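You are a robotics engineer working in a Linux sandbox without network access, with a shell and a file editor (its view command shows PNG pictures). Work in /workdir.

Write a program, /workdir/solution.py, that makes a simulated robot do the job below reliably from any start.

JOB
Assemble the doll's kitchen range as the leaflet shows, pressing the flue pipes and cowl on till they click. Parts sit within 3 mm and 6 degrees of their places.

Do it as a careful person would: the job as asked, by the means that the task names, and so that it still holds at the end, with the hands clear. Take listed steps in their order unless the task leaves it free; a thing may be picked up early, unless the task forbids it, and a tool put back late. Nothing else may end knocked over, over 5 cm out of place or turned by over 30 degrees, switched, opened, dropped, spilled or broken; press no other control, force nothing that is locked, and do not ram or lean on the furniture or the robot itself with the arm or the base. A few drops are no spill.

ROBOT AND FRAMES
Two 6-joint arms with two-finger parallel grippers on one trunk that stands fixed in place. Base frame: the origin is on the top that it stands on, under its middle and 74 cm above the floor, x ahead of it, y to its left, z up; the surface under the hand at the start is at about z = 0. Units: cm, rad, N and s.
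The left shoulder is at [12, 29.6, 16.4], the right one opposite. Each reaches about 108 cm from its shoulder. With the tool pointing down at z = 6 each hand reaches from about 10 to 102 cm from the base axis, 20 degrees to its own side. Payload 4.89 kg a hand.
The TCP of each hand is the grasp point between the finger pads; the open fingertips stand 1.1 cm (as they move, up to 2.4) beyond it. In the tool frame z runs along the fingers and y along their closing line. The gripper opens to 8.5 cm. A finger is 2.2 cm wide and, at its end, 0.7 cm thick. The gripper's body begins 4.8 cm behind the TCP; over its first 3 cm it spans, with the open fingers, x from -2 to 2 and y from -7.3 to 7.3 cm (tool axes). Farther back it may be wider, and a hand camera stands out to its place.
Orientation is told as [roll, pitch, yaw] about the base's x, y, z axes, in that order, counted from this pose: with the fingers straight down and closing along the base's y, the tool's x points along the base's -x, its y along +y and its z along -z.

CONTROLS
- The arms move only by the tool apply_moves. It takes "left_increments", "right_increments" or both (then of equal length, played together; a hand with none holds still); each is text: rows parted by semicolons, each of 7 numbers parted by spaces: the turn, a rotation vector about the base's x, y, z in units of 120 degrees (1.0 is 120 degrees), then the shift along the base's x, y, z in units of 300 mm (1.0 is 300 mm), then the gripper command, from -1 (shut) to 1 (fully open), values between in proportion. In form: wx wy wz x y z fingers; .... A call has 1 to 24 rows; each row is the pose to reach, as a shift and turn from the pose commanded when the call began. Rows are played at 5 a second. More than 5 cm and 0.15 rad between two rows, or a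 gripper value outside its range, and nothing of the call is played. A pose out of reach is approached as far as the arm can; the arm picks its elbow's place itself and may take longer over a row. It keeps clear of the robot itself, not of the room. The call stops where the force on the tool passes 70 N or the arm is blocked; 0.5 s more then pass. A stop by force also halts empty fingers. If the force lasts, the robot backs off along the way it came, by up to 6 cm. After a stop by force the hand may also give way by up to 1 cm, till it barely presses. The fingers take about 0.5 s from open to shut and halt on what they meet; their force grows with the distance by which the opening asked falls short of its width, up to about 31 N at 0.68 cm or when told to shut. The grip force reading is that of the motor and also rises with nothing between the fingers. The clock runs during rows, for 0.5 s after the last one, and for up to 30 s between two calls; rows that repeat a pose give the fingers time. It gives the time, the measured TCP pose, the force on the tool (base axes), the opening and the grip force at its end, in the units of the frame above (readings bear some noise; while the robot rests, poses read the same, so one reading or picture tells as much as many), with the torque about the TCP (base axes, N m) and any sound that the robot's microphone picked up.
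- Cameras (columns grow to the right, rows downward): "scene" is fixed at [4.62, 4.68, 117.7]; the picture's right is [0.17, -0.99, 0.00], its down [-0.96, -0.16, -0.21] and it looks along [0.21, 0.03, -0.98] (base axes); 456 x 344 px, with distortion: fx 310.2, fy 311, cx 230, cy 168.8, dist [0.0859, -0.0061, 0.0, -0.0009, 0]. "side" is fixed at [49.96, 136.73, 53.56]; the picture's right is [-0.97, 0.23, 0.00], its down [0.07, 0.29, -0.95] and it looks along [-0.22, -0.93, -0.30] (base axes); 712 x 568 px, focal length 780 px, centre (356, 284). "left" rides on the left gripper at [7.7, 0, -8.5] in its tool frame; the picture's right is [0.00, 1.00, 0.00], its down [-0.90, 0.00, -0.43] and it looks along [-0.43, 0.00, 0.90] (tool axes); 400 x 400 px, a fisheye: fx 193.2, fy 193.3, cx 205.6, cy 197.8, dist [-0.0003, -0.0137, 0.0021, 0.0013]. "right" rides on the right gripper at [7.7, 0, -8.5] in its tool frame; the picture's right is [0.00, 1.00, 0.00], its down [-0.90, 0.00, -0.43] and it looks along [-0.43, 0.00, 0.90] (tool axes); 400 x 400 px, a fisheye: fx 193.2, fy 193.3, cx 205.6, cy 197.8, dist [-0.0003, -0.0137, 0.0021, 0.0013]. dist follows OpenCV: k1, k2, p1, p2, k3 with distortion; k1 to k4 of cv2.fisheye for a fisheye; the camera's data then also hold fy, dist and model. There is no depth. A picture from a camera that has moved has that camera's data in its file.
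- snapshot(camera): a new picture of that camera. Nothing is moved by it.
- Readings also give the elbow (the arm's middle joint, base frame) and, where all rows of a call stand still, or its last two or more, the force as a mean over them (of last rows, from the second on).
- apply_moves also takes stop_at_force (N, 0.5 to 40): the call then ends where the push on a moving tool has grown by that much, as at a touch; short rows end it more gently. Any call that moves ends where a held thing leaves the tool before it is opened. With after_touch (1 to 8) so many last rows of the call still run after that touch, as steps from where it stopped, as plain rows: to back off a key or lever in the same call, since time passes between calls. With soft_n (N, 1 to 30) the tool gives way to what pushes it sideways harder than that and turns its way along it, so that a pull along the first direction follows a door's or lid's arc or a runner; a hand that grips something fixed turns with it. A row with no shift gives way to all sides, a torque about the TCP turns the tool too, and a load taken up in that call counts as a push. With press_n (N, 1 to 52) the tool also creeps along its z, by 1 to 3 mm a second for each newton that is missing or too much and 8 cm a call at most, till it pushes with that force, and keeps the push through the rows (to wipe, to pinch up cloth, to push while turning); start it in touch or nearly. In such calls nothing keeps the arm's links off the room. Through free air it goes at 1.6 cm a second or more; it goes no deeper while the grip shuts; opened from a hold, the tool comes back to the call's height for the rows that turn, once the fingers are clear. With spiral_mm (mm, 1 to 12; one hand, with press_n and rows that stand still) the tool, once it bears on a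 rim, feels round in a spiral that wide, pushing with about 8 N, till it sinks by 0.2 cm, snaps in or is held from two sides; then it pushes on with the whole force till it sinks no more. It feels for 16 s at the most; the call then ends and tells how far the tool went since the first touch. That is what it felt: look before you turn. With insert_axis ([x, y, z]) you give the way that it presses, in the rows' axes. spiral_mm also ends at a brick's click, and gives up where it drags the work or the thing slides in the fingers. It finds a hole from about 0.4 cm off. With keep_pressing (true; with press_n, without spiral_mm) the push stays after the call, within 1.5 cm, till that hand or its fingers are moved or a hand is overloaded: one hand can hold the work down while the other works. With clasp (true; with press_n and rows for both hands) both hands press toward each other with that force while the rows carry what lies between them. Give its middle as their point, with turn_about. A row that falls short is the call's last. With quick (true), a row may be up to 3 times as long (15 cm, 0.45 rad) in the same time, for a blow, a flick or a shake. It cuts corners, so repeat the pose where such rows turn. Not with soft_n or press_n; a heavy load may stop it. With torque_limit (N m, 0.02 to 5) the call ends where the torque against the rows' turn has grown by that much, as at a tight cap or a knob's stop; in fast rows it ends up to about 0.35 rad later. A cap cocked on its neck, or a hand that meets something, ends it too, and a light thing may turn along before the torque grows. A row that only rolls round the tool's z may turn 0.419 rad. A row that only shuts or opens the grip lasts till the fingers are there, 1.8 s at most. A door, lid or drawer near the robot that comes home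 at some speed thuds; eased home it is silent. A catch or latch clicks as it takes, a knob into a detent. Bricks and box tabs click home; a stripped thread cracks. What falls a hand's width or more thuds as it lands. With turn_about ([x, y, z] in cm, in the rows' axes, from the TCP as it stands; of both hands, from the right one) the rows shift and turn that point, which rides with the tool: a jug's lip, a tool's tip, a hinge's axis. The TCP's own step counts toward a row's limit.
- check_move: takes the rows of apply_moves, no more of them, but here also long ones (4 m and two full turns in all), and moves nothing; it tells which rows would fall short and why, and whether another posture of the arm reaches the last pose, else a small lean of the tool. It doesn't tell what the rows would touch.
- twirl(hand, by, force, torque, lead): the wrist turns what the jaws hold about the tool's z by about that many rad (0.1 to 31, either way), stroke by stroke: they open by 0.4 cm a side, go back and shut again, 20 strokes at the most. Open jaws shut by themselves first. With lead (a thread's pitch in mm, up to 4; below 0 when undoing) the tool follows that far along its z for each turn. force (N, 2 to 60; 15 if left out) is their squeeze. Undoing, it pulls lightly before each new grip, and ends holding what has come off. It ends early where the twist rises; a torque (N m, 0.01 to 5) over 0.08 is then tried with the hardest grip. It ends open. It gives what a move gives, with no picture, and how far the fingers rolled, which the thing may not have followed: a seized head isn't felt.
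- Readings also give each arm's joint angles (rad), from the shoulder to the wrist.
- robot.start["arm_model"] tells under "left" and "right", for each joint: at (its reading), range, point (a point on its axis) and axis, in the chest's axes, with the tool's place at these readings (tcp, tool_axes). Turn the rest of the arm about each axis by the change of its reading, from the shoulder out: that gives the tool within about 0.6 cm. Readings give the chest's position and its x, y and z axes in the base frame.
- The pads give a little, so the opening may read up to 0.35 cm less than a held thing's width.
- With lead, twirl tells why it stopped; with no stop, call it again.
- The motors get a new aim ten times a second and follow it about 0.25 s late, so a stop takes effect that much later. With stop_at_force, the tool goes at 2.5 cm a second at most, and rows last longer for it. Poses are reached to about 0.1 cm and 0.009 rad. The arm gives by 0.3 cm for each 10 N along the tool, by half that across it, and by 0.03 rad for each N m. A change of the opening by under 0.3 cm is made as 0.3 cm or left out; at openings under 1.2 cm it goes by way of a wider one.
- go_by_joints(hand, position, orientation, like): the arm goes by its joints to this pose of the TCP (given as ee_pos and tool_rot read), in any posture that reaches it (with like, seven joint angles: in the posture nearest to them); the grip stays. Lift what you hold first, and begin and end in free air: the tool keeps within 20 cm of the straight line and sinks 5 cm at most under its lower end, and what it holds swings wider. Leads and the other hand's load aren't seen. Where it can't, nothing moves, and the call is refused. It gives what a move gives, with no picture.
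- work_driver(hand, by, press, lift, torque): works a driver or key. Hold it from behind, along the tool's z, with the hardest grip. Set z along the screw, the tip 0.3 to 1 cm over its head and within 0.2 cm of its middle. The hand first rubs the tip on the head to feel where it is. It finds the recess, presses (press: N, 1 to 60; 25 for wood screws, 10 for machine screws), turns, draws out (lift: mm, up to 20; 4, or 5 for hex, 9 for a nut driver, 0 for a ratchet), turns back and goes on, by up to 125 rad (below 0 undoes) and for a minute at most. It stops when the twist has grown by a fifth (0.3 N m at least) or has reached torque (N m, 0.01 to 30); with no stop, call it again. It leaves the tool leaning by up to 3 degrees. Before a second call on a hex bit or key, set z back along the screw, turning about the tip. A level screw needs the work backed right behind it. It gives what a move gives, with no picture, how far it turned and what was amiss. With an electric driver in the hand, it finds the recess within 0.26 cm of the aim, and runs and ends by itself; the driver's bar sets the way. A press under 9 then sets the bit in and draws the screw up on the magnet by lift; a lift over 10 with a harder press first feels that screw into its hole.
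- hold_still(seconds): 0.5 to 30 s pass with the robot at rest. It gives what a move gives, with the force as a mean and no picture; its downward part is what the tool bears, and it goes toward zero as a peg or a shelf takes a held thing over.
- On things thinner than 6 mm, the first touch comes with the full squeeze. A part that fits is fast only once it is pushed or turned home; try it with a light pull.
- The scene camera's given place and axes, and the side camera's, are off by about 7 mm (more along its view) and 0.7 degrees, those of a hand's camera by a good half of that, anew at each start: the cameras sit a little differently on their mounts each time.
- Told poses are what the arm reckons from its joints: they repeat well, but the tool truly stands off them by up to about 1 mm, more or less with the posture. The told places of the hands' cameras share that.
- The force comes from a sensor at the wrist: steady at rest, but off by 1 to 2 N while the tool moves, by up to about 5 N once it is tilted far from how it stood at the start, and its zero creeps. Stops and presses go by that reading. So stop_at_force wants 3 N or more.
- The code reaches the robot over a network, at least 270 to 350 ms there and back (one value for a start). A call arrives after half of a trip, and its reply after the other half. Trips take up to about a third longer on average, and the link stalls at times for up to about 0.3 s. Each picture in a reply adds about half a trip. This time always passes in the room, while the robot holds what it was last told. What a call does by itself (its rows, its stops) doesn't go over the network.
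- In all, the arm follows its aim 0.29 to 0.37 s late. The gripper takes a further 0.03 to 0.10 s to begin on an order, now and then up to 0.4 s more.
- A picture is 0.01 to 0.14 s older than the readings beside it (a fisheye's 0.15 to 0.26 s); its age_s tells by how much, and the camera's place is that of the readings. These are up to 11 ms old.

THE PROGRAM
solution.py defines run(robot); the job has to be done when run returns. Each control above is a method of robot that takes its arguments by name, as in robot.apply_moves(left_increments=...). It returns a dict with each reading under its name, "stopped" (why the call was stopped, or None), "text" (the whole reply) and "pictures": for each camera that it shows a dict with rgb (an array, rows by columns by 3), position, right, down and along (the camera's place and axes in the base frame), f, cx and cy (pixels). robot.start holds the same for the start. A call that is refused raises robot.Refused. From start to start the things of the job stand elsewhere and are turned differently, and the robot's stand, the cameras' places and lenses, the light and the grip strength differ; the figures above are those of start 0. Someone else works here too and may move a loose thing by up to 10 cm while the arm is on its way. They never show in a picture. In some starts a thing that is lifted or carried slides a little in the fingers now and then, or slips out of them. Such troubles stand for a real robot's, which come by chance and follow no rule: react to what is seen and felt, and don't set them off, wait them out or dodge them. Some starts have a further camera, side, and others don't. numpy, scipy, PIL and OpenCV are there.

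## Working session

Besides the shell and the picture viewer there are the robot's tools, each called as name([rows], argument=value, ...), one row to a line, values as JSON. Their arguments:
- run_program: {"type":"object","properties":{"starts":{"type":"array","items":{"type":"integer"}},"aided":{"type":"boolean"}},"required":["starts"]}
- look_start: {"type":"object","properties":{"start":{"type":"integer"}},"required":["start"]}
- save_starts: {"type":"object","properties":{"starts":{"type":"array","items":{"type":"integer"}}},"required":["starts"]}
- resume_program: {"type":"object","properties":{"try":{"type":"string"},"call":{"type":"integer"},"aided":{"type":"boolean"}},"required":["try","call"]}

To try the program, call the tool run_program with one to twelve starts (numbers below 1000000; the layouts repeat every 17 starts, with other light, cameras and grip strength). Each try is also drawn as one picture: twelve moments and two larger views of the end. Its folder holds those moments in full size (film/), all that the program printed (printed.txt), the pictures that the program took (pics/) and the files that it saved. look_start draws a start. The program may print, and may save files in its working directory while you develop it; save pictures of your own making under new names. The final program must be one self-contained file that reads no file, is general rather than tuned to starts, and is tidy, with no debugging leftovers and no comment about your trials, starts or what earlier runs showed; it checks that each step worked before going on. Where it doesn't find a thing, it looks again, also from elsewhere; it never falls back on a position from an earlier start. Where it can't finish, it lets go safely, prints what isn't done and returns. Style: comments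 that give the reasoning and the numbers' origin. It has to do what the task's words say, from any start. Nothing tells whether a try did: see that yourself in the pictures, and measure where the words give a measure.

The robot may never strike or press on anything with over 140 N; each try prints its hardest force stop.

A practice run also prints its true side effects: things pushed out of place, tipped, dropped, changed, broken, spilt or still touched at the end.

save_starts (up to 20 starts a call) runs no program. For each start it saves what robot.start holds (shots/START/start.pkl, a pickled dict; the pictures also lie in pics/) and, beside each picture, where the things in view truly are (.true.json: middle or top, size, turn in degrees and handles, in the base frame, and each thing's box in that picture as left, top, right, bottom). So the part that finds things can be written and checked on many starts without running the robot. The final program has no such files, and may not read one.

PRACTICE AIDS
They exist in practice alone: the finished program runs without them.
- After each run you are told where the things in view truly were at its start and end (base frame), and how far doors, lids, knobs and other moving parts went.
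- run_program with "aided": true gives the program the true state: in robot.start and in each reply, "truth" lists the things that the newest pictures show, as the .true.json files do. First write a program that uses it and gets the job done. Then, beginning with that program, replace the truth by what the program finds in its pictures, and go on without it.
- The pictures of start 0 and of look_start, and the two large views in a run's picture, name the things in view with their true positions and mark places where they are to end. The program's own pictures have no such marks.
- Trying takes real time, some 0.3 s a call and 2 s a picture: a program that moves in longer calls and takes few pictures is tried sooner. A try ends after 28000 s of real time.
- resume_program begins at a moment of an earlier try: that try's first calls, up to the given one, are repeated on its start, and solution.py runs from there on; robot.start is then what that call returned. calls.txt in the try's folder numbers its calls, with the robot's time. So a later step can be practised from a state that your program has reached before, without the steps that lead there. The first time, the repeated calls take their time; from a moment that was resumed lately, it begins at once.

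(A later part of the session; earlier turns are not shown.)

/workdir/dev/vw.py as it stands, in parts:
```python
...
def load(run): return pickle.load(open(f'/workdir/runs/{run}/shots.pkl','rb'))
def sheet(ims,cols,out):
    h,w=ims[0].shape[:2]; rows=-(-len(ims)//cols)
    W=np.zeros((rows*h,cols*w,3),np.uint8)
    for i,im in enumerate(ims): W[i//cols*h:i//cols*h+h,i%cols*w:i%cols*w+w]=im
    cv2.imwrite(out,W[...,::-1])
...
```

```bash
cd /workdir && cat src/40_robot.py src/50_space.py; cat /tmp/e4.py; cat dev/build.sh dev/mock.py
```

```text
# --------------------------------------------------------------------------
# The robot: its hands, its arms and the calls that move them.
# --------------------------------------------------------------------------

class Trouble(Exception):
    """A step went wrong in a way that a new look and a new try may mend."""


WIDE = 8.52  # the jaws' full opening
MOUNT = pose([7.68, 0, -8.45], np.array([[0, 1, 0], [-0.9028, 0, -0.43], [-0.43, 0, 0.9028]]).T)


def finger_tip(opening):
    """How far the fingertips stand beyond the TCP: they swing on links of 5.75 cm."""
    return np.sqrt(5.749 ** 2 - (opening / 2 - 0.57) ** 2) - 3.3


def finger_links(opening):
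    """The three links behind the finger on the +y side, as ends in (y, z), and their half width in x."""
    h, joint = opening / 2, finger_tip(opening) - 4.45
    elbow = (h + 2.35, joint - 0.35)
    return [((h + 1.3, joint + 0.25), elbow, 1.3), ((1.27, -7.8), (h + 0.75, joint), 1.95),
            ((h + 2.5, joint - 0.65), (5.5 + 0.17 * h, -6.35 - 0.55 * h), 1.3)]


@lru_cache(maxsize=None)
def hand_shape(opening):
    """The hand in its tool frame. The steps on a finger's back were found by touch."""
    solids = [Box((-2, 2), (-3.6, 3.6), (-7.8, -4.8), "robot"), Cone((-16, -7.8), (4.2, 4.2), "robot"),
              Box((-5.6, -3), (-2, 2), (-11, -7), "robot"), Box((-1.4, 1.4), (-1.4, 1.4), (-2.7, -0.1), "robot", MOUNT)]
    for side in (np.eye(4), pose(rotation=about(Z, 180))):
        tip = side @ pose([0, opening / 2, finger_tip(opening)])
        solids += [Box((-1.1, 1.1), (0, 0.68), (-3.75, 0), "robot", tip),
                   Box((-0.75, 0.75), (0.68, 1.08), (-3.9, -0.55), "robot", tip),
                   Box((-0.75, 0.75), (1.08, 1.38), (-3.9, -0.85), "robot", tip)]
        for a, b, half in finger_links(opening):
            a, b = np.array([0, *a]), np.array([0, *b])
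            solids.append(Box((-half, half), (-0.55, 0.55), (-0.45, np.linalg.norm(b - a) + 0.45), "robot",
                              side @ pose(a, about(X, np.degrees(np.arctan2(a[1] - b[1], b[2] - a[2]))))))
    return Shape(solids, step=0.25)


def beads(a, b, count, radius):
    """A row of balls, each as x, y, z and radius."""
    share = np.linspace(0, 1, count)[:, None]
    return np.column_stack([np.asarray(a) * (1 - share) + np.asarray(b) * share, np.full(count, radius)])


def moved_balls(a, balls):
    return np.column_stack([apply(a, balls[:, :3]), balls[:, 3]])


@lru_cache(maxsize=None)
def hand_balls(opening):
    """A rougher and slightly larger hand, for ways through the air."""
    h, tip = opening / 2, finger_tip(opening)
    balls = [beads((0, 0, -8.5), (0, 0, -14), 3, 4.0), beads((-4.3, 0, -8), (-4.3, 0, -10), 2, 2.0),
             beads((8.2, 0, -9.6), (5.5, 0, -10.8), 2, 2.1)]
    for s, x in itertools.product((-1, 1), (-0.55, 0.55)):
        balls.append(beads((x, s * (h + 0.55), tip - 0.55), (x, s * (h + 0.7), tip - 3.3), 4, 0.8))
        balls += [beads((2 * x, s * a[0], a[1]), (2 * x, s * b[0], b[1]), 3, 0.9) for a, b, _ in finger_links(opening)]
    return np.vstack(balls)


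def ball_gaps(a, b):
    """Least gap between balls a (..., n, 4) and balls b (..., m, 4)."""
    squares = sum((a[..., :, None, i] - b[..., None, :, i]) ** 2 for i in range(3))
    return (np.sqrt(squares) - a[..., :, None, 3] - b[..., None, :, 3]).min(axis=(-1, -2))


# The camera mast as the controller keeps clear of it, found with check_move.
POLE = np.vstack([beads((0, 0, 1), (0, 0, 7), 3, 3.8), beads((0, 0, 9), (-15, 0, 82), 26, 2.2)])


class Kinematics:
    """Closed-form kinematics of one arm, in the posture that it starts in.
    The lengths are those between the axes of robot.start["arm_model"]."""

    UPPER, FORE, OFFSET, WRIST, TOOL, SHOULDER = 42.5, 39.2, 13.4, 10.0, 24.2, 13.8

    def __init__(self, name, start):
        model = start["arm_model"][name]
        self.side = 1.0 if name == "right" else -1.0
        self.base = np.array(start["chest position"]) + model["point"][0]
        self.limits = np.delete(np.array(model["range"]), 2, axis=0)
        self.limits[4] = 0.35, np.pi - 0.35  # away from the stretched wrist

    def bearings(self, heading):
        cosine, sine = np.cos(heading), np.sin(heading)
        return np.array([cosine, sine, 0]), self.side * np.array([-sine, cosine, 0])

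    def chain(self, q):
        ahead, across = self.bearings(self.side * q[0])

        def leaning(a):
            return np.sin(a) * ahead + np.cos(a) * Z

        elbow = self.base + self.UPPER * leaning(q[1])
        wrist = elbow + self.FORE * leaning(q[1] + q[2])
        link = leaning(q[1] + q[2] - q[3] + np.pi / 2)
        z = np.sin(q[4]) * leaning(q[1] + q[2] - q[3] + np.pi) + np.cos(q[4]) * across
        x = turn(self.side * q[5] * z) @ -link
        position = wrist + self.OFFSET * across + self.WRIST * link + self.TOOL * z
        return pose(position, np.column_stack([x, cross(z, x), z])), across, elbow, wrist, link

    def forward(self, q):
        return self.chain(q)[0]

    def balls(self, q):
        """The tool's pose and the arm as balls: 0-2 the foot, 3-14 the shoulder
        and upper arm, 15-27 the elbow and forearm, 28-38 the wrist."""
        tool, across, elbow, wrist, link = self.chain(q)
        base, z, second = self.base, tool[:3, 2], wrist + self.OFFSET * across
        third = second + self.WRIST * link
        return tool, np.vstack([
            beads(base - 14 * Z, base + 2 * Z, 3, 6.7), beads(base + 4 * across, base + 15.8 * across, 3, 6.0),
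            beads(base + self.SHOULDER * across, elbow + self.SHOULDER * across, 9, 5.3),
            beads(elbow + 2 * across, elbow + 15 * across, 3, 5.9), beads(elbow, wrist, 10, 4.3),
            beads(wrist - 2 * across, second - across, 4, 4.4), beads(second - link, third, 3, 4.6),
            beads(third - 2 * z, third + 9 * z, 4, 4.2)])

    def solve(self, tool, margin=0.05):
        """The joint angles of a pose, or None where it is out of reach."""
        s, z = self.side, tool[:3, 2]
        third = tool[:3, 3] - self.TOOL * z - self.base
        radius = np.hypot(third[0], third[1])
        if radius < self.OFFSET + 2:
            return None
        heading = np.arctan2(third[1], third[0]) - s * np.arcsin(self.OFFSET / radius)
        ahead, across = self.bearings(heading)
        link = s * unit(cross(z, across))
        wrist = third - self.WRIST * link
        out, up = wrist @ ahead, wrist[2]
        cosine = (out ** 2 + up ** 2 - self.UPPER ** 2 - self.FORE ** 2) / (2 * self.UPPER * self.FORE)
        if abs(cosine) > 0.97 - margin:
            return None
        bend = np.arccos(cosine)
        lean = np.arctan2(out, up) - np.arctan2(self.FORE * np.sin(bend), self.UPPER + self.FORE * cosine)
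        pitch = lean + bend + np.pi / 2 - np.arctan2(link @ ahead, link[2])
        pitch = (pitch - self.limits[3, 0]) % (2 * np.pi) + self.limits[3, 0]
        roll = s * np.arctan2(cross(-link, tool[:3, 0]) @ z, -link @ tool[:3, 0])
        q = np.array([s * heading, lean, bend, pitch, np.arccos(np.clip(z @ across, -1, 1)), roll])
        return q if np.all((q > self.limits[:, 0] + margin) & (q < self.limits[:, 1] - margin)) else None


class Arm:
    # Where an arm waits while the other works: the left turns its shoulder
    # away from the parts; the right has the wall beside it and can't.
    PARKED = {"left": (-2.6, -0.2, 1.6, 1.4, np.pi / 2, 0), "right": (-0.55, -0.3, 1.75, 1.45, np.pi / 2, 0)}

    def __init__(self, robot, name):
        self.robot, self.name = robot, name
        self.kinematics = Kinematics(name, robot.start)
        self.parked = self.kinematics.forward(self.PARKED[name])
        self.parked_balls = self.balls(self.parked, WIDE)
        self.mount = MOUNT  # the camera on the tool, until it is calibrated
        self.read(robot.start)
        self.aim = self.tool  # the commanded pose, which the rows count from
        self.opening = WIDE  # as commanded
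        self.load = None  # the part in the jaws and its pose in the tool frame
        self.other = None

    def read(self, reply):
        rotation = Rotation.from_euler("xyz", reply[self.name + "_tool_rot"]).as_matrix() @ DOWN
        self.tool = pose(reply[self.name + "_ee_pos"], rotation)
        self.width = reply[self.name + "_width"]
        self.force = np.array(reply[self.name + "_ft_force"])
        self.text = reply["text"]

    def balls(self, tool, opening):
        q = self.kinematics.solve(tool, margin=-0.1)
        return np.vstack([self.kinematics.balls(q)[1], moved_balls(tool, hand_balls(round(opening, 1)))])

    def self_clearance(self, balls):
        """Room that is left before the controller would hold the arm back, for balls
        (..., n, 4) of arm and hand. The margins are those that check_move shows."""
        moving, hand = balls[..., 6:, :], balls[..., 39:, :]
        return np.min([ball_gaps(moving, self.other.parked_balls[:39]) - 2.3, ball_gaps(moving, POLE) - 0.8,
                       ball_gaps(balls[..., 32:, :], balls[..., :15, :]) - 3.2,
                       ball_gaps(hand, balls[..., 18:27, :]) - 2.5], axis=0)

    def play(self, rows, **options):
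        """Moves the tool through poses. Tells whether a touch stopped it."""
        for first in range(0, len(rows), 24):
            chunk = rows[first:first + 24]
            numbers = [[*turn_vector(row[:3, :3] @ self.aim[:3, :3].T) / np.radians(120),
                        *(row[:3, 3] - self.aim[:3, 3]) / 30, 2 * self.opening / WIDE - 1] for row in chunk]
            text = "; ".join(" ".join(f"{value:.5f}" for value in row) for row in numbers)
            reply = self.robot.apply_moves(**{self.name + "_increments": text}, **options)
            self.read(reply)
            stopped, short = reply["stopped"], "out of reach" in self.text
            self.aim = self.tool if stopped or short else chunk[-1]
            if stopped and "stop_at_force" in options and "force on the tool changed" in stopped:
                return True
            if stopped or short and gap(self.tool, chunk[-1])[0] > 0.3:
                raise Trouble(stopped or f"the {self.name} arm fell short")
        return False

    def line(self, target, step=1.5, **options):
        """Goes straight to a pose; a last row at rest lets the arm catch up."""
        distance, degrees = gap(self.aim, target)
        count = int(max(1, np.ceil(distance / step), np.ceil(degrees / 6)))
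        return self.play([between(self.aim, target, i / count) for i in range(1, count + 1)] + [target], **options)

    def set_jaws(self, opening):
        self.opening = float(np.clip(opening, 0, WIDE))
        self.play([self.aim] * 2)


# --------------------------------------------------------------------------
# Free space. An obstacle is a shape with its pose in the base frame.
# --------------------------------------------------------------------------

TABLE = Shape([Box((-10, 74), (-60, 75), (-5, 0), "table")], step=20)
CRUISE = 5.3  # above the tallest loose part, wherever someone may have put it


def distances(obstacles, points, reach):
    """Distance from points (n, 3) to the nearest obstacle, as far as a reach."""
    result = np.full(len(points), float(reach))
    for shape, at in obstacles:
        local = (points - at[:3, 3]) @ at[:3, :3]
        near = np.all((local > shape.low - reach) & (local < shape.high + reach), axis=1)
        if near.any():
            result[near] = np.minimum(result[near], shape.distance(local[near]))
    return result


def ball_clearance(obstacles, balls):
    """Least gap to the obstacles, for balls (..., n, 4)."""
    flat = balls.reshape(-1, 4)
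    return (distances(obstacles, flat[:, :3], 8) - flat[:, 3]).reshape(balls.shape[:-1]).min(axis=-1)


def is_clear(obstacles, shape, at, margin):
    """Whether a shape keeps a margin from obstacles. Solids first meet with an
    edge of one of them, so the edges of each are tried against the other."""
    skin, centre = apply(at, shape.skin), apply(at, shape.centre)
    for other, place in obstacles:
        local = apply(inverse(place), centre)
        if np.linalg.norm(local - np.clip(local, other.low, other.high)) > shape.radius + margin:
            continue
        if distances([(other, place)], skin, margin + 0.01).min() < margin:
            return False
        if distances([(shape, at)], apply(place, other.skin), margin + 0.01).min() < margin:
            return False
    return True


def can_stand(arm, tool, opening, obstacles):
    """Whether the arm reaches a pose, clear of the robot and with its links clear of the room."""
    if arm.kinematics.solve(tool) is None:
        return False
    balls = arm.balls(tool, opening)
    return arm.self_clearance(balls) > 0 and ball_clearance(obstacles, balls[6:39]) > 1.5


def load_balls(arm):
    """The held part as small balls in the tool frame."""
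    if arm.load is None:
        return np.zeros((0, 4))
    part, held = arm.load
    points = apply(held, part.shape.skin[::max(1, len(part.shape.skin) // 40)])
    return np.column_stack([points, np.full(len(points), 0.3)])


def leg(arm, a, b):
    """Closely spaced poses from a to b: straight if only the height differs, else by the joints."""
    qa, qb = arm.kinematics.solve(a, -0.1), arm.kinematics.solve(b, -0.1)
    if qa is None or qb is None:
        return None
    distance, degrees = gap(a, b)
    if degrees < 0.1 and np.linalg.norm(a[:2, 3] - b[:2, 3]) < 0.01:
        return [between(a, b, share) for share in np.linspace(0, 1, int(distance / 0.7) + 2)]
    count = int(max(distance / 0.7, np.abs(qb - qa).max() / 0.03, abs(qb[0] - qa[0]) / 0.015)) + 2
    return [a] + [arm.kinematics.forward(q) for q in np.linspace(qa, qb, count)[1:-1]] + [b]


def is_free_way(arm, poses, obstacles):
    """The arm lags and cuts corners, so it needs 1.5 cm of room; less only near ends that have less."""
    poses = poses[:-1:2] + poses[-1:]
    if any(arm.kinematics.solve(p, 0) is None for p in poses[1:]):
        return False
    load = load_balls(arm)
    balls = np.array([np.vstack([arm.balls(p, arm.width), moved_balls(p, load)]) for p in poses])
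    steps = np.linalg.norm(np.diff(balls[:, 39:, :3], axis=0), axis=2).max(axis=1)
    gone = np.concatenate([[0], np.cumsum(steps)])
    flat = np.concatenate([[0], np.cumsum(np.linalg.norm(np.diff(balls[:, 39:, :2], axis=0), axis=2).max(axis=1))])

    def keeps(clearance, margin, along, slope):
        ramps = np.minimum(clearance[0] + slope * along, clearance[-1] + slope * (along[-1] - along))
        return np.all(clearance >= np.minimum(margin, ramps) - 0.15)

    return (keeps((balls[:, 39:, 2] - balls[:, 39:, 3]).min(axis=1), CRUISE, flat, 1.0)
            and keeps(ball_clearance(obstacles, balls[:, 6:]), 1.5, np.maximum(gone - 4, flat), 0.3)
            and keeps(arm.self_clearance(balls[:, :len(balls[0]) - len(load)]), 0.5, gone, 0.0))


def rows_along(poses):
    """Rows within the limits of apply_moves, shorter towards both ends of a leg."""
    rows, last = [], poses[0]
    for here, following in zip(poses[1:], poses[2:]):
        to_end = min(gap(here, end)[0] + gap(here, end)[1] / 6 for end in (poses[0], poses[-1]))
        distance, degrees = gap(last, following)
        if distance > min(4.4, 1.8 + 0.7 * to_end) or degrees > 8.2:
            rows.append(here)
            last = here
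    return rows + [poses[-1]]


def find_way(arm, target, obstacles):
    """Rows to a pose: over the lowest height that is free, else by a detour."""
    start, random = arm.aim, np.random.default_rng(0)
    for attempt in range(40):
        height = min(start[2, 3], target[2, 3]) + (0, 3, 6, 10, 14, 19)[attempt % 6]
        stops = [start, *(shifted(end, Z * max(0, height - end[2, 3])) for end in (start, target)), target]
        if attempt >= 6:
            ends = [arm.kinematics.solve(p, -0.1) for p in stops[1:3]]
            if ends[0] is None or ends[1] is None:
                continue
            middle = arm.kinematics.forward((ends[0] + ends[1]) / 2)
            middle = pose([random.uniform(20, 40), middle[1, 3] + random.uniform(-15, 15), random.uniform(16, 30)],
                          swing(middle[:3, 2], -Z) @ middle[:3, :3])
            stops.insert(2, middle)
        legs = [leg(arm, a, b) for a, b in zip(stops, stops[1:]) if max(gap(a, b)) > 0.01]
        if None not in legs and (not legs or is_free_way(arm, sum(legs, []), obstacles)):
            return sum(map(rows_along, legs), []) + [target]
    return None


def viewpoints(arm, point, distance, toward, obstacles):
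    """Poses from which the hand's camera sees a point, unhidden and above the
    fingers in its picture. Those from the given direction and near the hand come first."""
    q, options = arm.kinematics.solve(arm.aim, -0.1), []
    slants = [np.eye(3)] + [about(Z, a) @ about(Y, b) for b in (15, 30, 45) for a in range(0, 360, 45)]
    for slant, roll, farther in itertools.product(slants, range(0, 360, 30), (0, 5, 12)):
        axes = swing(Z, toward) @ slant @ about(Z, roll) @ DOWN
        eye = point - (distance + farther) * axes[:, 2]
        tool = pose(eye - axes @ arm.mount[:3, 3], axes)
        joints = arm.kinematics.solve(tool, 0.1) if axes[2, 2] < -0.45 else None
        if joints is not None:
            cost = angle(-axes[:, 2], toward) / 10 + farther / 3 + 0.5 * np.abs(joints - q).sum()
            options.append((cost, eye, tool))
    for _, eye, tool in sorted(options, key=lambda option: option[0]):
        if not can_stand(arm, tool, WIDE, obstacles):
            continue
        balls = arm.balls(tool, arm.width)
        sight = beads(point + 2.5 * unit(eye - point), eye, 16, 0.7)
        if (ball_clearance(obstacles, balls[39:]) > 1.2 and ball_clearance(obstacles, sight) > 0
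                and ball_gaps(sight, np.vstack([balls[:28], arm.other.parked_balls[:15], POLE[3:]])) > 0.5):
            yield tool


import pickle,time
def shot(arm,tag,out,truth):
    r=arm.robot.snapshot(camera=arm.name); p=dict(r['pictures'][arm.name])
    for t in r.get('truth') or []: truth[t['name']]=t
    p.update(tag=tag,hand=arm.name,tool=arm.tool,width=arm.width,truth=dict(truth)); out.append(p)
def run(robot):
    L,R=Arm(robot,'left'),Arm(robot,'right'); L.other,R.other=R,L; out=[]
    truth={t['name']:t for t in robot.start['truth']}; by=truth['oven door panel']['centre'][1]-25
    at=pose([25.2,by,.9]); I=np.eye(4)
    obs=[(ROOM,I),(TABLE,I),(MAST,I),(RANGE,at),(BOARD,at),(LEAFLET,at),(Shape([Box((11,13.5),(21,29),(0,5.8),'x')]),at)]
    def go(a,T):
        t=time.process_time(); rows=find_way(a,T,obs)
        if rows is None: print('no way',a.name,T[:3,3].round(1)); return False
        try: a.play(rows)
        except Trouble as e: print('trouble',e,T[:3,3].round(1),a.text[:300]); return False
        return True
    def look(a,pt,d,tw,tag):
        for i,T in enumerate(viewpoints(a,np.array(pt,float),d,unit(tw),obs)):
            if go(a,T): shot(a,tag,out,truth); print(tag,a.name,pt,(T@MOUNT)[:3,3].round(0)); return
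            if i>2: break
        print('no view',pt)
    go(R,R.parked)
    for a,s in((L,1),(R,-1)):
        cells=[(42,40),(42,20),(26,20),(26,42),(6,24)]+([(10,0),(20,55)] if s==1 else [])+([(42,0),(26,0)] if s==-1 else [])
        if s==-1: cells=[(42,0),(42,20),(42,40),(26,40),(26,20),(6,22),(26,0)]
        else: cells=[(42,40),(42,20),(26,20),(26,40),(16,54),(6,24),(10,2)]
        for x,y in cells: look(a,(x,s*y,1),25,Z,'survey')
        for tw in((0,0,1),(-.7,.2,1),(0,.8,1),(.7,-.2,1),(0,-.8,1)): look(a,apply(at,[0,0,7]).round(1),16,tw,'range')
        a.set_jaws(2.); shot(a,'jaws',out,truth); a.set_jaws(WIDE)
        go(a,a.parked)
    pickle.dump(out,open('shots.pkl','wb'))
#!/bin/sh
# usage: build.sh [extra files]: concatenates src/*.py (+ extras) into solution.py
cd /workdir; cat src/*.py "$@" > solution.py; python3 -m py_compile solution.py
# kinematic stand-in for the robot: no physics, no pictures
import pickle,numpy as np,sys
from scipy.spatial.transform import Rotation as Ro
from lay import truth
class Mock:
    class Refused(Exception): pass
    def __init__(s,i):
        s.start=pickle.load(open(f'/workdir/shots/{i}/start.pkl','rb')); s.start['truth']=list(truth(i).values()); s.r={k:v for k,v in s.start.items() if k!='pictures'}; s.t=0; s.calls=0; s.pics=0
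    def apply_moves(s,**k):
        s.calls+=1
        for h in('left','right'):
            if h+'_increments' in k:
                rows=np.array([[float(v) for v in r.split()] for r in k[h+'_increments'].split(';')]); assert len(rows)<=24
                P=np.vstack([np.zeros(3),rows[:,3:6]*30]); Rr=Ro.from_rotvec(np.vstack([np.zeros(3),rows[:,:3]*np.radians(120)]))
                assert np.linalg.norm(np.diff(P,axis=0),axis=1).max()<=5,P
                assert (Rr[1:]*Rr[:-1].inv()).magnitude().max()<=.15
                s.r[h+'_ee_pos']=list(np.array(s.r[h+'_ee_pos'])+P[-1]); s.r[h+'_tool_rot']=list((Rr[-1]*Ro.from_euler('xyz',s.r[h+'_tool_rot'])).as_euler('xyz'))
                s.r[h+'_width']=4.26*(rows[-1,6]+1); s.t+=1.1+.2*len(rows)
        return dict(s.r)
    def snapshot(s,camera): s.t+=.5; s.pics+=1; return dict(pictures=s.start['pictures'],text='',stopped=None)
```

```bash
cd /workdir && sed -i 's/if abs(cosine) > 0.97 - margin:/if abs(cosine) > min(0.995, 0.97 - margin):/' src/40_robot.py && cp /tmp/e4.py dev/e4.py && dev/build.sh dev/e4.py && cat dev/meas.py dev/lay.py dev/vw.py
```

```text
# offline measuring tool: fits model dimensions, hand-eye and per-view offsets to edges
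import sys,pickle; sys.path.insert(0,'/workdir/dev')
exec(open('/workdir/src/10_maths.py').read()); exec(open('/workdir/src/20_shapes.py').read())
from vw import load,sheet
MOUNT=pose([7.68,0,-8.45],np.array([[0,1,0],[-.9028,0,-.43],[-.43,0,.9028]]).T)
def nudge(x): return pose(x[:3],turn(x[3:6]))
class Pic:
    def __init__(s,d):
        s.d=d; s.rgb=d['rgb']; s.f=np.array([d['f'],d['fy']]); s.c=np.array([d['cx'],d['cy']]); s.k=d['dist']; s.hand=d['hand']
        U,_,V=np.linalg.svd(np.column_stack([d['right'],d['down'],d['along']])); s.told=pose(d['position'],U@V)
        s.im=cv2.GaussianBlur(s.rgb.astype(np.float32),(0,0),.6)
    def px(s,c):
        r=np.hypot(c[:,0],c[:,1]); t=np.arctan2(r,c[:,2]); k=s.k; t2=t*t
        return c[:,:2]*(t*(1+t2*(k[0]+t2*(k[1]+t2*(k[2]+t2*k[3]))))/np.maximum(r,1e-9))[:,None]*s.f+s.c
    def rays(s,uv):
        m=(uv-s.c)/s.f; d=np.linalg.norm(m,axis=1); t=d.copy(); k=s.k
        for _ in range(4): t2=t*t; t=d/(1+t2*(k[0]+t2*(k[1]+t2*(k[2]+t2*k[3]))))
        return np.column_stack([m*(np.sin(t)/np.maximum(d,1e-9))[:,None],np.cos(t)])
def outline(pic,shape,rel,mask=None,off=.6):
    eye=inverse(rel)[:3,3]; P,T=shape.edges(eye); idx=np.arange(len(P))
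    uv=pic.px(apply(rel,P)); t=pic.px(apply(rel,P+.01*T))-uv; n=unit(t)[:,::-1]*[1,-1]
    ok=(np.linalg.norm(uv-pic.c,axis=1)<200)&(uv>5).all(1)&(uv<394).all(1)
    if mask is not None: ok&=~mask[np.clip(uv[:,1],0,399).astype(int),np.clip(uv[:,0],0,399).astype(int)]
    idx=idx[ok]
    if not len(idx): return idx,uv[idx],n[idx],np.zeros(0,bool)
    D=np.linalg.norm(P[idx]-eye,axis=1); d,_=shape.cast(eye,(P[idx]-eye)/D[:,None])
    idx=idx[(d>D-.03)&(np.abs(shape.distance(P[idx]))<.02)]
    if not len(idx): return idx,uv[idx],n[idx],np.zeros(0,bool)
    side=[]
    for s in(-off,off):
        r=pic.rays(uv[idx]+s*n[idx])@rel[:3,:3]; d,m=shape.cast(eye,r); hit=np.isfinite(d); d=np.where(hit,d,100)
        side.append((d,np.where(hit,shape.paints[m],'-'),shape.normals(eye+r*d[:,None],m)))
    a,b=side; strong=a[1]!=b[1]
    weak=(a[1]!='-')&(((a[2]*b[2]).sum(1)<.8)|(np.abs(a[0]-b[0])>.5))
    k=strong|weak
    return idx[k],uv[idx[k]],n[idx[k]],strong[k]
def search(pic,uv,n,R):
    s=np.arange(-R-1,R+1.01,.5); t=n[:,::-1]*[1,-1]; pr=0
    for w in(-1.2,0,1.2):
        m=(uv[:,None]+s[None,:,None]*n[:,None]+w*t[:,None]).astype(np.float32)
        pr=pr+cv2.remap(pic.im,m[...,0],m[...,1],cv2.INTER_CUBIC)/3
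    g=np.linalg.norm(pr[:,2:]-pr[:,:-2],axis=2); s=s[1:-1]
    pk=(g[:,1:-1]>=g[:,2:])&(g[:,1:-1]>=g[:,:-2])
    sc=pk*g[:,1:-1]**.7*np.exp(-.5*(s[1:-1]/(R*.6))**2); j=sc.argmax(1)+1; i=np.arange(len(uv))
    a,b,c=g[i,j-1],g[i,j],g[i,j+1]
    return s[j]+.25*np.clip((a-c)/np.minimum(a-2*b+c,-1e-6),-1,1),np.where(sc.max(1)>0,b,0)
_gm={}
def gmask(pic):
    if pic.hand not in _gm:
        S=[s for s in load('004_start0')[7:] if s['hand']==pic.hand]
        m=np.percentile(np.array([s['rgb'].max(2) for s in S]),75,axis=0)<95
        m[:225]=False; _gm[pic.hand]=cv2.dilate(m.astype(np.uint8),np.ones((7,7)))>0
    return _gm[pic.hand]
def fitall(items,par,free,sched,vsig=(.04,.002),quiet=False,mask=gmask,extra=None):
    """items: (pic, make(par)->shape, place(par)->pose or None for tool frame, key). par dict; free {name:sigma}. hand-eye: par['he_<hand>i']"""
    names=list(free); x0=np.array([par[k] for k in names],float); sig=np.array([free[k] for k in names]); x=x0.copy()
    pics=list({id(i[0]):i[0] for i in items}.values())
    for p in pics:
        if not hasattr(p,'v'): p.v=np.zeros(6)
    def P(x): return {**par,**dict(zip(names,x))}
    for R in sched:
        p0=P(x); cache={}
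        def shp(mk,p,j):
            key=(id(mk),j)
            if key not in cache:
                if j>=0 and names[j] not in used[id(mk)]: return cache[(id(mk),-1)]
                cache[key]=mk(p)
            return cache[key]
        used={}
        for it in items:
            class Spy(dict):
                def __getitem__(s,k): s.u.add(k); return dict.__getitem__(s,k)
            if id(it[1]) not in used: sp=Spy(p0); sp.u=set(); cache[(id(it[1]),-1)]=it[1](sp); used[id(it[1])]=sp.u
        n=len(x)+6*len(pics); H=np.zeros((n,n)); g=np.zeros(n); res=[]
        for pic,mk,pl in items:
            sh=shp(mk,p0,-1); r0=rel(pic,pl,p0); idx,uv,nn,strong=outline(pic,sh,r0,mask(pic) if (mask and pl) else None)
            if R>3: idx,uv,nn,strong=idx[strong],uv[strong],nn[strong],strong[strong]
            if len(idx)<5: continue
            e,st=search(pic,uv,nn,R); w=st**2/(st**2+8**2)/(1+(e/(R*.25))**2)**2/.3**2*.3
            eye=inverse(r0)[:3,3]; P0=sh.edges(eye)[0]; J=np.zeros((len(idx),n))
            for j in range(len(x)):
                xx=x.copy(); xx[j]+=1e-5; p=P(xx); s2=shp(mk,p,j); r2=rel(pic,pl,p)
                if s2 is sh and (r2==r0).all(): continue
                P2=P0 if s2 is sh else s2.edges(eye)[0]
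                if len(P2)==len(P0): J[:,j]=((pic.px(apply(r2,P2[idx]))-uv)*nn).sum(1)/1e-5
            if pl:
                o=len(x)+6*[id(p) for p in pics].index(id(pic))
                for j in range(6):
                    pic.v[j]+=1e-5; J[:,o+j]=((pic.px(apply(rel(pic,pl,p0),P0[idx]))-uv)*nn).sum(1)/1e-5; pic.v[j]-=1e-5
            H+=J.T@(J*w[:,None]); g+=J.T@(w*e); res.append(np.abs(e[st>8]))
        if extra:
            e=-extra(p0); J=np.zeros((len(e),n))
            for j in range(len(x)): xx=x.copy(); xx[j]+=1e-5; J[:,j]=(extra(P(xx))+e)/1e-5
            H+=J.T@J; g+=J.T@e
        s=np.concatenate([sig]+[np.repeat(vsig,3)]*len(pics)); cur=np.concatenate([x-x0]+[p.v for p in pics])
        Hh=H+np.diag(1/s**2); d=np.linalg.solve(Hh,g-cur/s**2); x+=d[:len(x)]
        for i,p in enumerate(pics): p.v+=d[len(x)+6*i:len(x)+6*i+6]
    sd=np.sqrt(np.diag(np.linalg.inv(Hh)))
    if not quiet: print('med res %.2f'%np.median(np.concatenate(res)),' '.join('%s=%.3f%s'%(k,v,'' if e<.012 else '(%.2f)'%e) for k,v,e in zip(names,x,sd)))
    return P(x)
def he(p,hand): return nudge(np.array([p.get('he_%s%d'%(hand[0],i),0) for i in range(6)]))
def rel(pic,pl,p):
    if pl is None: return inverse(MOUNT@he(p,pic.hand))
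    return inverse(pic.told@nudge(getattr(pic,'v',np.zeros(6)))@he(p,pic.hand))@pl(p)
def draw(pic,shape,r,size=600,gam=.6,pad=8,mask=None):
    idx,uv,n,st=outline(pic,shape,r,mask)
    lo=uv.min(0)-pad; hi=uv.max(0)+pad; c=(lo+hi)/2; z=size/(hi-lo).max()
    M=np.array([[-z,0,size/2+z*c[0]],[0,-z,size/2+z*c[1]]])
    im=cv2.warpAffine((255*(pic.rgb/255.)**gam).astype(np.uint8),M,(size,size),flags=cv2.INTER_CUBIC)
    for p,s in zip(uv@M[:,:2].T+M[:,2],st): cv2.circle(im,(int(p[0]*4),int(p[1]*4)),4,(255,0,0) if s else (255,255,0),-1,cv2.LINE_AA,2)
    return im

def holes3(p,w):
    a=np.arcsin((w/2-.57)/5.749)+p['ga']
    return np.array([[p['gx'],s*(p['gy']+l*np.sin(a)),p['gz']+l*np.cos(a)] for s in(-1,1) for l in(p['gl1'],p['gl2'])])
G0=dict(ga=0,gx=1.95,gy=1.32,gz=-7.75,gl1=1.655,gl2=2.515)
def findholes(pic,uv,R=12):
    g=pic.rgb.astype(np.float32).mean(2); bg=cv2.medianBlur(g.astype(np.uint8),13).astype(np.float32)
    d=(bg-cv2.GaussianBlur(g,(0,0),.8))/(bg+3); dog=(cv2.GaussianBlur(g,(0,0),3.5)-cv2.GaussianBlur(g,(0,0),1.5))/(bg+3); dog[bg>75]=0
    best=None
    for du in range(-R,R+1):
        for dv in range(-R,R+1):
            pass
    out=[]; mx=ndimage.maximum_filter(np.minimum(dog,.3),3)
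    for k in(0,2):
        U=np.round(uv[k:k+2]).astype(int); sc=np.minimum(*[mx[v-R:v+R+1,u-R:u+R+1]*ndimage.minimum_filter(d>-.25,9)[v-R:v+R+1,u-R:u+R+1] for u,v in U])
        dv,du=np.unravel_index(sc.argmax(),sc.shape)
        for c in U+[du-R,dv-R]:
            c=c.astype(float)
            for _ in range(4):
                w=np.maximum(cv2.getRectSubPix(d,(9,9),tuple(c))-.15,0); c=c+np.array(ndimage.center_of_mass(w))[::-1]-4
            out.append(c)
    return np.array(out)
import json,numpy as np,cv2,glob
def truth(i):
    T={}
    for f in sorted(glob.glob(f'/workdir/shots/{i}/pics/*.true.json')):
        for t in json.load(open(f))['things']: T[t['name']]=t
    return T
SH={'fire grate':'grate','glowing coal heap':'coal','loaf tin':'tin','ash pan':'pan','fire door panel':'fdoor','oven door panel':'odoor','hob plate':'hob','hotplate cover':'cover','stew pot':'pot','stew pot lid':'lid','tiny kettle':'kettle','long flue pipe':'long','brass flue pipe':'brass','flue cowl':'cowl'}
if __name__=='__main__':
    for n,s in []:
        print(s)
        print('  '+' | '.join('%d:%.0f,%.0f%s'%(i,t[n]['centre'][0],t[n]['centre'][1],(' t%d'%t[n]['tilt'] if t[n]['tilt']>2 and s not in('long','brass') else '')) if n in t else '%d:?'%i for i in range(17) for t in [truth(i)]))

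    ims=[]
    for i in range(17):
        im=np.full((200,330,3),255,np.uint8); s=3.
        def P(x,y): return (int(165-y*s),int(175-x*s))
        T=truth(i); yb=T['oven door panel']['centre'][1]-25
        cv2.rectangle(im,P(17.5,yb-39),P(49.5,yb+39),(180,200,220),-1); cv2.rectangle(im,P(19,yb-9),P(29.5,yb+9),(60,100,60),-1)
        for c,r in(((6,42),7.5),((6,-42),7.5),((0,0),5.5)): cv2.circle(im,P(*c),int(r*s),(120,120,120),-1)
        for n,k in SH.items():
            if n in T:
                t=T[n]; sz=t['size'][:2] if t['tilt']<60 else [t['size'][0],t['size'][2]]
                b=cv2.boxPoints(((t['centre'][0],t['centre'][1]),sz,t['yaw'])); cv2.fillPoly(im,[np.array([P(*p) for p in b])],(0,0,220))
                cv2.putText(im,k[:3],P(t['centre'][0]+2,t['centre'][1]+3),0,.33,(0,0,0),1,cv2.LINE_AA)
        cv2.putText(im,str(i),(5,15),0,.5,(0,0,0),1); ims.append(im[...,::-1])
    from vw import sheet; sheet(ims,4,'/tmp/a.png')
import pickle,sys,numpy as np,cv2
def load(run): return pickle.load(open(f'/workdir/runs/{run}/shots.pkl','rb'))
def sheet(ims,cols,out):
    h,w=ims[0].shape[:2]; rows=-(-len(ims)//cols)
    W=np.zeros((rows*h,cols*w,3),np.uint8)
    for i,im in enumerate(ims): W[i//cols*h:i//cols*h+h,i%cols*w:i%cols*w+w]=im
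    cv2.imwrite(out,W[...,::-1])
def proj(s,P,M=None):
    R=np.column_stack([s['right'],s['down'],s['along']]); c=(np.atleast_2d(P)-s['position'])@R
    r=np.hypot(c[:,0],c[:,1]); t=np.arctan2(r,c[:,2]); k=s['dist']
    d=t*(1+k[0]*t**2+k[1]*t**4+k[2]*t**6+k[3]*t**8)/np.maximum(r,1e-9)
    return np.column_stack([s['f']*c[:,0]*d+s['cx'],s['fy']*c[:,1]*d+s['cy']])
def virt(s,target,half,n=330,gam=.75):
    a=np.array(target)-s['position']; D=np.linalg.norm(a); a/=D
    up=np.array([0,0,1.]) if abs(a[2])<.93 else np.array([1.,0,0])
    r=np.cross(a,up); r/=np.linalg.norm(r); d=np.cross(a,r)
    u=np.linspace(-half,half,n); U,V=np.meshgrid(u,u)
    P=np.array(target)+U[...,None]*r+V[...,None]*d
    m=proj(s,P.reshape(-1,3)).reshape(n,n,2).astype(np.float32)
    im=cv2.remap(s['rgb'],m[...,0],m[...,1],cv2.INTER_CUBIC)
    return (255*(im/255.)**gam).astype(np.uint8)
```

run_program(starts=[2,7,9,23], aided=true)

```text
start 2: the program ran to its end; ended at 108 s after 58 calls; force stops 0; side effects: none; picture: runs/008_start2/film.png
truly, at the start (base frame, cm): loaf tin middle [25.6, 43.1, 2.0], turned 144.0 degrees; ash pan middle [33.4, -7.0, 1.8], turned 134.0 degrees; fire door panel middle [41.3, 35.0, 1.3], turned -123.0 degrees; oven door panel middle [37.0, 32.0, 3.7], turned -90.0 degrees; hob plate middle [39.2, 5.5, 1.9], turned -98.0 degrees; hotplate cover middle [11.0, -3.6, 1.1], turned -121.0 degrees; stew pot middle [4.4, -26.6, 1.3], turned 98.0 degrees; stew pot lid middle [25.6, -6.1, 1.9], turned 165.0 degrees; tiny kettle middle [46.4, -14.3, 3.0], turned 171.0 degrees; long flue pipe middle [45.8, -3.9, 1.7], turned -123.0 degrees; brass flue pipe middle [36.5, -23.5, 1.7], turned 126.0 degrees; flue cowl middle [39.2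, -13.6, 2.0], turned -95.0 degrees; range leaflet middle [60.5, 9.8, 13.3], turned -92.0 degrees; beige project board middle [33.5, 7.0, 1.1], turned -90.0 degrees; range body middle [24.3, 7.0, 5.1], turned -90.0 degrees
truly, at the end (base frame, cm): fire grate middle [3.8, 16.7, 0.7], turned 1.0 degrees; glowing coal heap middle [3.7, 27.9, 0.9], turned -34.0 degrees; loaf tin middle [25.6, 43.1, 2.0], turned 144.0 degrees; ash pan middle [33.4, -7.0, 1.8], turned 134.0 degrees; fire door panel middle [41.3, 35.0, 1.3], turned -123.0 degrees; oven door panel middle [37.0, 32.0, 3.7], turned -90.0 degrees; hob plate middle [39.2, 5.5, 1.9], turned -98.0 degrees; hotplate cover middle [11.0, -3.6, 1.1], turned -121.0 degrees; stew pot middle [4.4, -26.6, 1.3], turned 98.0 degrees; stew pot lid middle [25.6, -6.1, 1.9], turned 165.0 degrees; tiny kettle middle [46.4, -14.3, 3.0], turned 171.0 degrees; long flue pipe middle [45.8, -3.9, 1.7], turned -123.0 degrees; brass flue pipe middle [36.5, -23.5, 1.7], turned 126.0 degrees; flue cowl middle [39.2, -13.6, 2.0], turned -95.0 degrees
survey left (42, 40, 1) [42. 40. 26.]
survey left (42, 20, 1) [42. 20. 26.]
survey left (26, 20, 1) [26. 20. 26.]
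survey left (26, 40, 1) [26. 40. 26.]
survey left (16, 54, 1) [16. 54. 26.]
survey left (6, 24, 1) [ 6. 24. 26.]
survey left (10, 2, 1) [10.  2. 26.]
range left [25.2  7.   7.9] [25.  7. 24.]
range left [25.2  7.   7.9] [16. 10. 21.]
range left [25.2  7.   7.9] [25. 13. 23.]
range left [25.2  7.   7.9] [34.  4. 21.]
range left [25.2  7.   7.9] [25. -3. 20.]
survey right (42, 0, 1) [42.  0. 26.]
survey right (42, -20, 1) [ 42. -20.  26.]
survey right (42, -40, 1) [ 42. -40.  26.]
survey right (26, -40, 1) [ 26. -40.  26.]
survey right (26, -20, 1) [ 26. -20.  26.]
survey right (6, -22, 1) [ 11. -17.  25.]
survey right (26, 0, 1) [26.  0. 26.]
range right [25.2  7.   7.9] [25.  7. 24.]
range right [25.2  7.   7.9] [16. 10. 21.]
range right [25.2  7.   7.9] [22. 14. 22.]
range right [25.2  7.   7.9] [34.  4. 21.]
range right [25.2  7.   7.9] [25. -3. 20.]

start 7: the program ran to its end; ended at 109 s after 56 calls; force stops 0; side effects: none; picture: runs/008_start7/film.png
truly, at the start (base frame, cm): fire grate middle [16.0, 31.5, 1.2], turned -32.0 degrees; glowing coal heap middle [24.1, 9.9, 1.8], turned 85.0 degrees; loaf tin middle [14.5, 11.7, 1.2], turned -68.0 degrees; ash pan middle [36.4, 4.2, 1.8], turned 112.0 degrees; fire door panel middle [36.0, 30.0, 1.3], turned 50.0 degrees; oven door panel middle [37.0, 22.0, 3.7], turned -90.0 degrees; hob plate middle [41.2, -6.7, 1.9], turned 31.0 degrees; hotplate cover middle [8.4, 0.6, 1.1], turned 120.0 degrees; stew pot middle [24.6, -15.6, 2.2], turned -24.0 degrees; stew pot lid middle [19.2, -32.1, 1.9], turned 47.0 degrees; tiny kettle middle [36.6, -16.4, 3.0], turned -101.0 degrees; long flue pipe middle [33.1, -24.1, 1.7], turned 134.0 degrees; brass flue pipe middle [36.6, -36.2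, 1.7], turned 161.0 degrees; flue cowl middle [43.2, -15.9, 2.0], turned -173.0 degrees; range leaflet middle [60.2, -3.0, 13.3], turned -90.0 degrees; beige project board middle [33.5, -3.0, 1.1], turned -90.0 degrees
truly, at the end (base frame, cm): fire grate middle [16.0, 31.5, 1.2], turned -32.0 degrees; glowing coal heap middle [24.1, 9.9, 1.8], turned 85.0 degrees; loaf tin middle [14.5, 11.7, 1.2], turned -68.0 degrees; ash pan middle [36.4, 4.2, 1.8], turned 112.0 degrees; fire door panel middle [36.0, 30.0, 1.3], turned 50.0 degrees; oven door panel middle [37.0, 22.0, 3.7], turned -90.0 degrees; hob plate middle [41.2, -6.7, 1.9], turned 31.0 degrees; hotplate cover middle [8.4, 0.6, 1.1], turned 120.0 degrees; stew pot middle [24.6, -15.6, 2.2], turned -24.0 degrees; stew pot lid middle [19.2, -32.1, 1.9], turned 47.0 degrees; tiny kettle middle [36.6, -16.4, 3.0], turned -101.0 degrees; long flue pipe middle [33.1, -24.1, 1.7], turned 134.0 degrees; brass flue pipe middle [36.6, -36.2, 1.7], turned 161.0 degrees; flue cowl middle [43.2, -15.9, 2.0], turned -173.0 degrees
survey left (42, 40, 1) [42. 40. 26.]
survey left (42, 20, 1) [42. 20. 26.]
survey left (26, 20, 1) [26. 20. 26.]
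survey left (26, 40, 1) [26. 40. 26.]
survey left (16, 54, 1) [16. 54. 26.]
survey left (6, 24, 1) [ 6. 24. 26.]
survey left (10, 2, 1) [10.  2. 26.]
range left [25.2 -3.   7.9] [25. -3. 24.]
range left [25.2 -3.   7.9] [16. -0. 21.]
range left [25.2 -3.   7.9] [22.  4. 22.]
range left [25.2 -3.   7.9] [34. -6. 21.]
range left [25.2 -3.   7.9] [ 25. -13.  20.]
survey right (42, 0, 1) [42.  0. 26.]
survey right (42, -20, 1) [ 42. -20.  26.]
survey right (42, -40, 1) [ 42. -40.  26.]
survey right (26, -40, 1) [ 26. -40.  26.]
survey right (26, -20, 1) [ 26. -20.  26.]
survey right (6, -22, 1) [ 11. -17.  25.]
no view (26, 0, 1)
range right [25.2 -3.   7.9] [25. -3. 24.]
range right [25.2 -3.   7.9] [16. -0. 21.]
range right [25.2 -3.   7.9] [22.  4. 22.]
range right [25.2 -3.   7.9] [34. -6. 21.]
range right [25.2 -3.   7.9] [ 25. -13.  20.]

start 9: the program ran to its end; ended at 111 s after 56 calls; force stops 0; side effects: none; picture: runs/008_start9/film.png
truly, at the start (base frame, cm): fire grate middle [20.1, 37.2, 1.3], turned 139.0 degrees; glowing coal heap middle [16.3, 11.1, 1.3], turned 99.0 degrees; loaf tin middle [8.8, -0.1, 1.1], turned -140.0 degrees; ash pan middle [34.0, 13.6, 1.8], turned -52.0 degrees; fire door panel middle [27.0, 26.5, 1.3], turned -108.0 degrees; oven door panel middle [37.0, 22.0, 3.7], turned -90.0 degrees; hob plate middle [40.8, 1.6, 1.9], turned 4.0 degrees; hotplate cover middle [21.8, -23.5, 2.0], turned -70.0 degrees; stew pot middle [13.5, -18.3, 1.3], turned 127.0 degrees; stew pot lid middle [14.6, -28.4, 1.0], turned 106.0 degrees; tiny kettle middle [40.1, -21.2, 3.0], turned -149.0 degrees; long flue pipe middle [46.7, -10.8, 1.7], turned 90.0 degrees; brass flue pipe middle [28.7, -28.6, 1.7],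 turned -140.0 degrees; flue cowl middle [46.9, -6.8, 2.0], turned -23.0 degrees; range leaflet middle [60.4, -4.3, 13.3], turned -91.0 degrees
truly, at the end (base frame, cm): fire grate middle [20.1, 37.2, 1.3], turned 139.0 degrees; glowing coal heap middle [16.3, 11.1, 1.3], turned 99.0 degrees; loaf tin middle [8.8, -0.1, 1.1], turned -140.0 degrees; ash pan middle [34.0, 13.6, 1.8], turned -52.0 degrees; fire door panel middle [27.0, 26.5, 1.3], turned -108.0 degrees; oven door panel middle [37.0, 22.0, 3.7], turned -90.0 degrees; hob plate middle [40.8, 1.6, 1.9], turned 4.0 degrees; hotplate cover middle [21.8, -23.5, 2.0], turned -70.0 degrees; stew pot middle [13.5, -18.3, 1.3], turned 127.0 degrees; stew pot lid middle [14.6, -28.4, 1.0], turned 106.0 degrees; tiny kettle middle [40.1, -21.2, 3.0], turned -149.0 degrees; long flue pipe middle [46.7, -10.8, 1.7], turned 90.0 degrees; brass flue pipe middle [28.7, -28.6, 1.7], turned -140.0 degrees; flue cowl middle [46.9, -6.8, 2.0], turned -23.0 degrees
survey left (42, 40, 1) [42. 40. 26.]
survey left (42, 20, 1) [42. 20. 26.]
survey left (26, 20, 1) [26. 20. 26.]
survey left (26, 40, 1) [26. 40. 26.]
survey left (16, 54, 1) [16. 54. 26.]
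survey left (6, 24, 1) [ 6. 24. 26.]
survey left (10, 2, 1) [10.  2. 26.]
range left [25.2 -3.   7.9] [25. -3. 24.]
range left [25.2 -3.   7.9] [16. -0. 21.]
range left [25.2 -3.   7.9] [22.  4. 22.]
range left [25.2 -3.   7.9] [34. -6. 21.]
range left [25.2 -3.   7.9] [ 25. -13.  20.]
survey right (42, 0, 1) [42.  0. 26.]
survey right (42, -20, 1) [ 42. -20.  26.]
survey right (42, -40, 1) [ 42. -40.  26.]
survey right (26, -40, 1) [ 26. -40.  26.]
survey right (26, -20, 1) [ 26. -20.  26.]
survey right (6, -22, 1) [ 11. -17.  25.]
no view (26, 0, 1)
range right [25.2 -3.   7.9] [25. -3. 24.]
range right [25.2 -3.   7.9] [16. -0. 21.]
range right [25.2 -3.   7.9] [22.  4. 22.]
range right [25.2 -3.   7.9] [34. -6. 21.]
range right [25.2 -3.   7.9] [ 25. -13.  20.]

start 23: the program ran to its end; ended at 105 s after 58 calls; force stops 0; side effects: none; picture: runs/008_start23/film.png
truly, at the start (base frame, cm): fire grate middle [22.6, 41.5, 1.6], turned -24.0 degrees; glowing coal heap middle [24.8, 34.4, 1.8], turned -156.0 degrees; loaf tin middle [1.9, 29.9, 1.1], turned -71.0 degrees; ash pan middle [33.0, 6.7, 1.8], turned 173.0 degrees; fire door panel middle [44.4, 31.8, 1.3], turned -80.0 degrees; oven door panel middle [37.0, 32.0, 3.7], turned -90.0 degrees; hob plate middle [44.0, 17.5, 1.9], turned -99.0 degrees; hotplate cover middle [3.1, -14.3, 1.1], turned -128.0 degrees; stew pot middle [18.3, -16.5, 2.2], turned -34.0 degrees; stew pot lid middle [16.6, -6.1, 1.5], turned -85.0 degrees; tiny kettle middle [45.7, -12.9, 3.0], turned -29.0 degrees; long flue pipe middle [27.8, -8.3, 1.7], turned -162.0 degrees; brass flue pipe middle [35.7, -20.6, 1.7], turned -124.0 degrees; flue cowl middle [43.5, -4.8, 2.0], turned -13.0 degrees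; range leaflet middle [60.4, 5.9, 13.3], turned -90.0 degrees; beige project board middle [33.5, 7.0, 1.1], turned -90.0 degrees
truly, at the end (base frame, cm): fire grate middle [22.6, 41.5, 1.6], turned -24.0 degrees; glowing coal heap middle [24.8, 34.4, 1.8], turned -156.0 degrees; loaf tin middle [1.9, 29.9, 1.1], turned -71.0 degrees; ash pan middle [33.0, 6.7, 1.8], turned 173.0 degrees; fire door panel middle [44.4, 31.8, 1.3], turned -80.0 degrees; oven door panel middle [37.0, 32.0, 3.7], turned -90.0 degrees; hob plate middle [44.0, 17.5, 1.9], turned -99.0 degrees; hotplate cover middle [3.1, -14.3, 1.1], turned -128.0 degrees; stew pot middle [18.3, -16.5, 2.2], turned -34.0 degrees; stew pot lid middle [16.6, -6.1, 1.5], turned -85.0 degrees; tiny kettle middle [45.7, -12.9, 3.0], turned -29.0 degrees; long flue pipe middle [27.8, -8.3, 1.7], turned -162.0 degrees; brass flue pipe middle [35.7, -20.6, 1.7], turned -124.0 degrees; flue cowl middle [43.5, -4.8, 2.0], turned -13.0 degrees
survey left (42, 40, 1) [42. 40. 26.]
survey left (42, 20, 1) [42. 20. 26.]
survey left (26, 20, 1) [26. 20. 26.]
survey left (26, 40, 1) [26. 40. 26.]
survey left (16, 54, 1) [16. 54. 26.]
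survey left (6, 24, 1) [ 6. 24. 26.]
survey left (10, 2, 1) [10.  2. 26.]
range left [25.2  7.   7.9] [25.  7. 24.]
range left [25.2  7.   7.9] [16. 10. 21.]
range left [25.2  7.   7.9] [25. 13. 23.]
range left [25.2  7.   7.9] [34.  4. 21.]
range left [25.2  7.   7.9] [25. -3. 20.]
survey right (42, 0, 1) [42.  0. 26.]
survey right (42, -20, 1) [ 42. -20.  26.]
survey right (42, -40, 1) [ 42. -40.  26.]
survey right (26, -40, 1) [ 26. -40.  26.]
survey right (26, -20, 1) [ 26. -20.  26.]
survey right (6, -22, 1) [ 11. -17.  25.]
survey right (26, 0, 1) [26.  0. 26.]
range right [25.2  7.   7.9] [25.  7. 24.]
range right [25.2  7.   7.9] [16. 10. 21.]
range right [25.2  7.   7.9] [22. 14. 22.]
range right [25.2  7.   7.9] [34.  4. 21.]
range right [25.2  7.   7.9] [25. -3. 20.]
```

```bash
cd /workdir && ls runs/008_start2 && cat > /tmp/v.py <<'E'
from vw import *
import sys
S=load(sys.argv[1]); ims=[s['rgb'][:300] for s in S if s['tag'] in sys.argv[2:]]
sheet(ims,4,'/tmp/a.png'); print(len(ims))
E
./py /tmp/v.py 008_start2 survey
```

```text
calls.txt
film
film.png
pics
printed.txt
shots.pkl
solution.py
14
```

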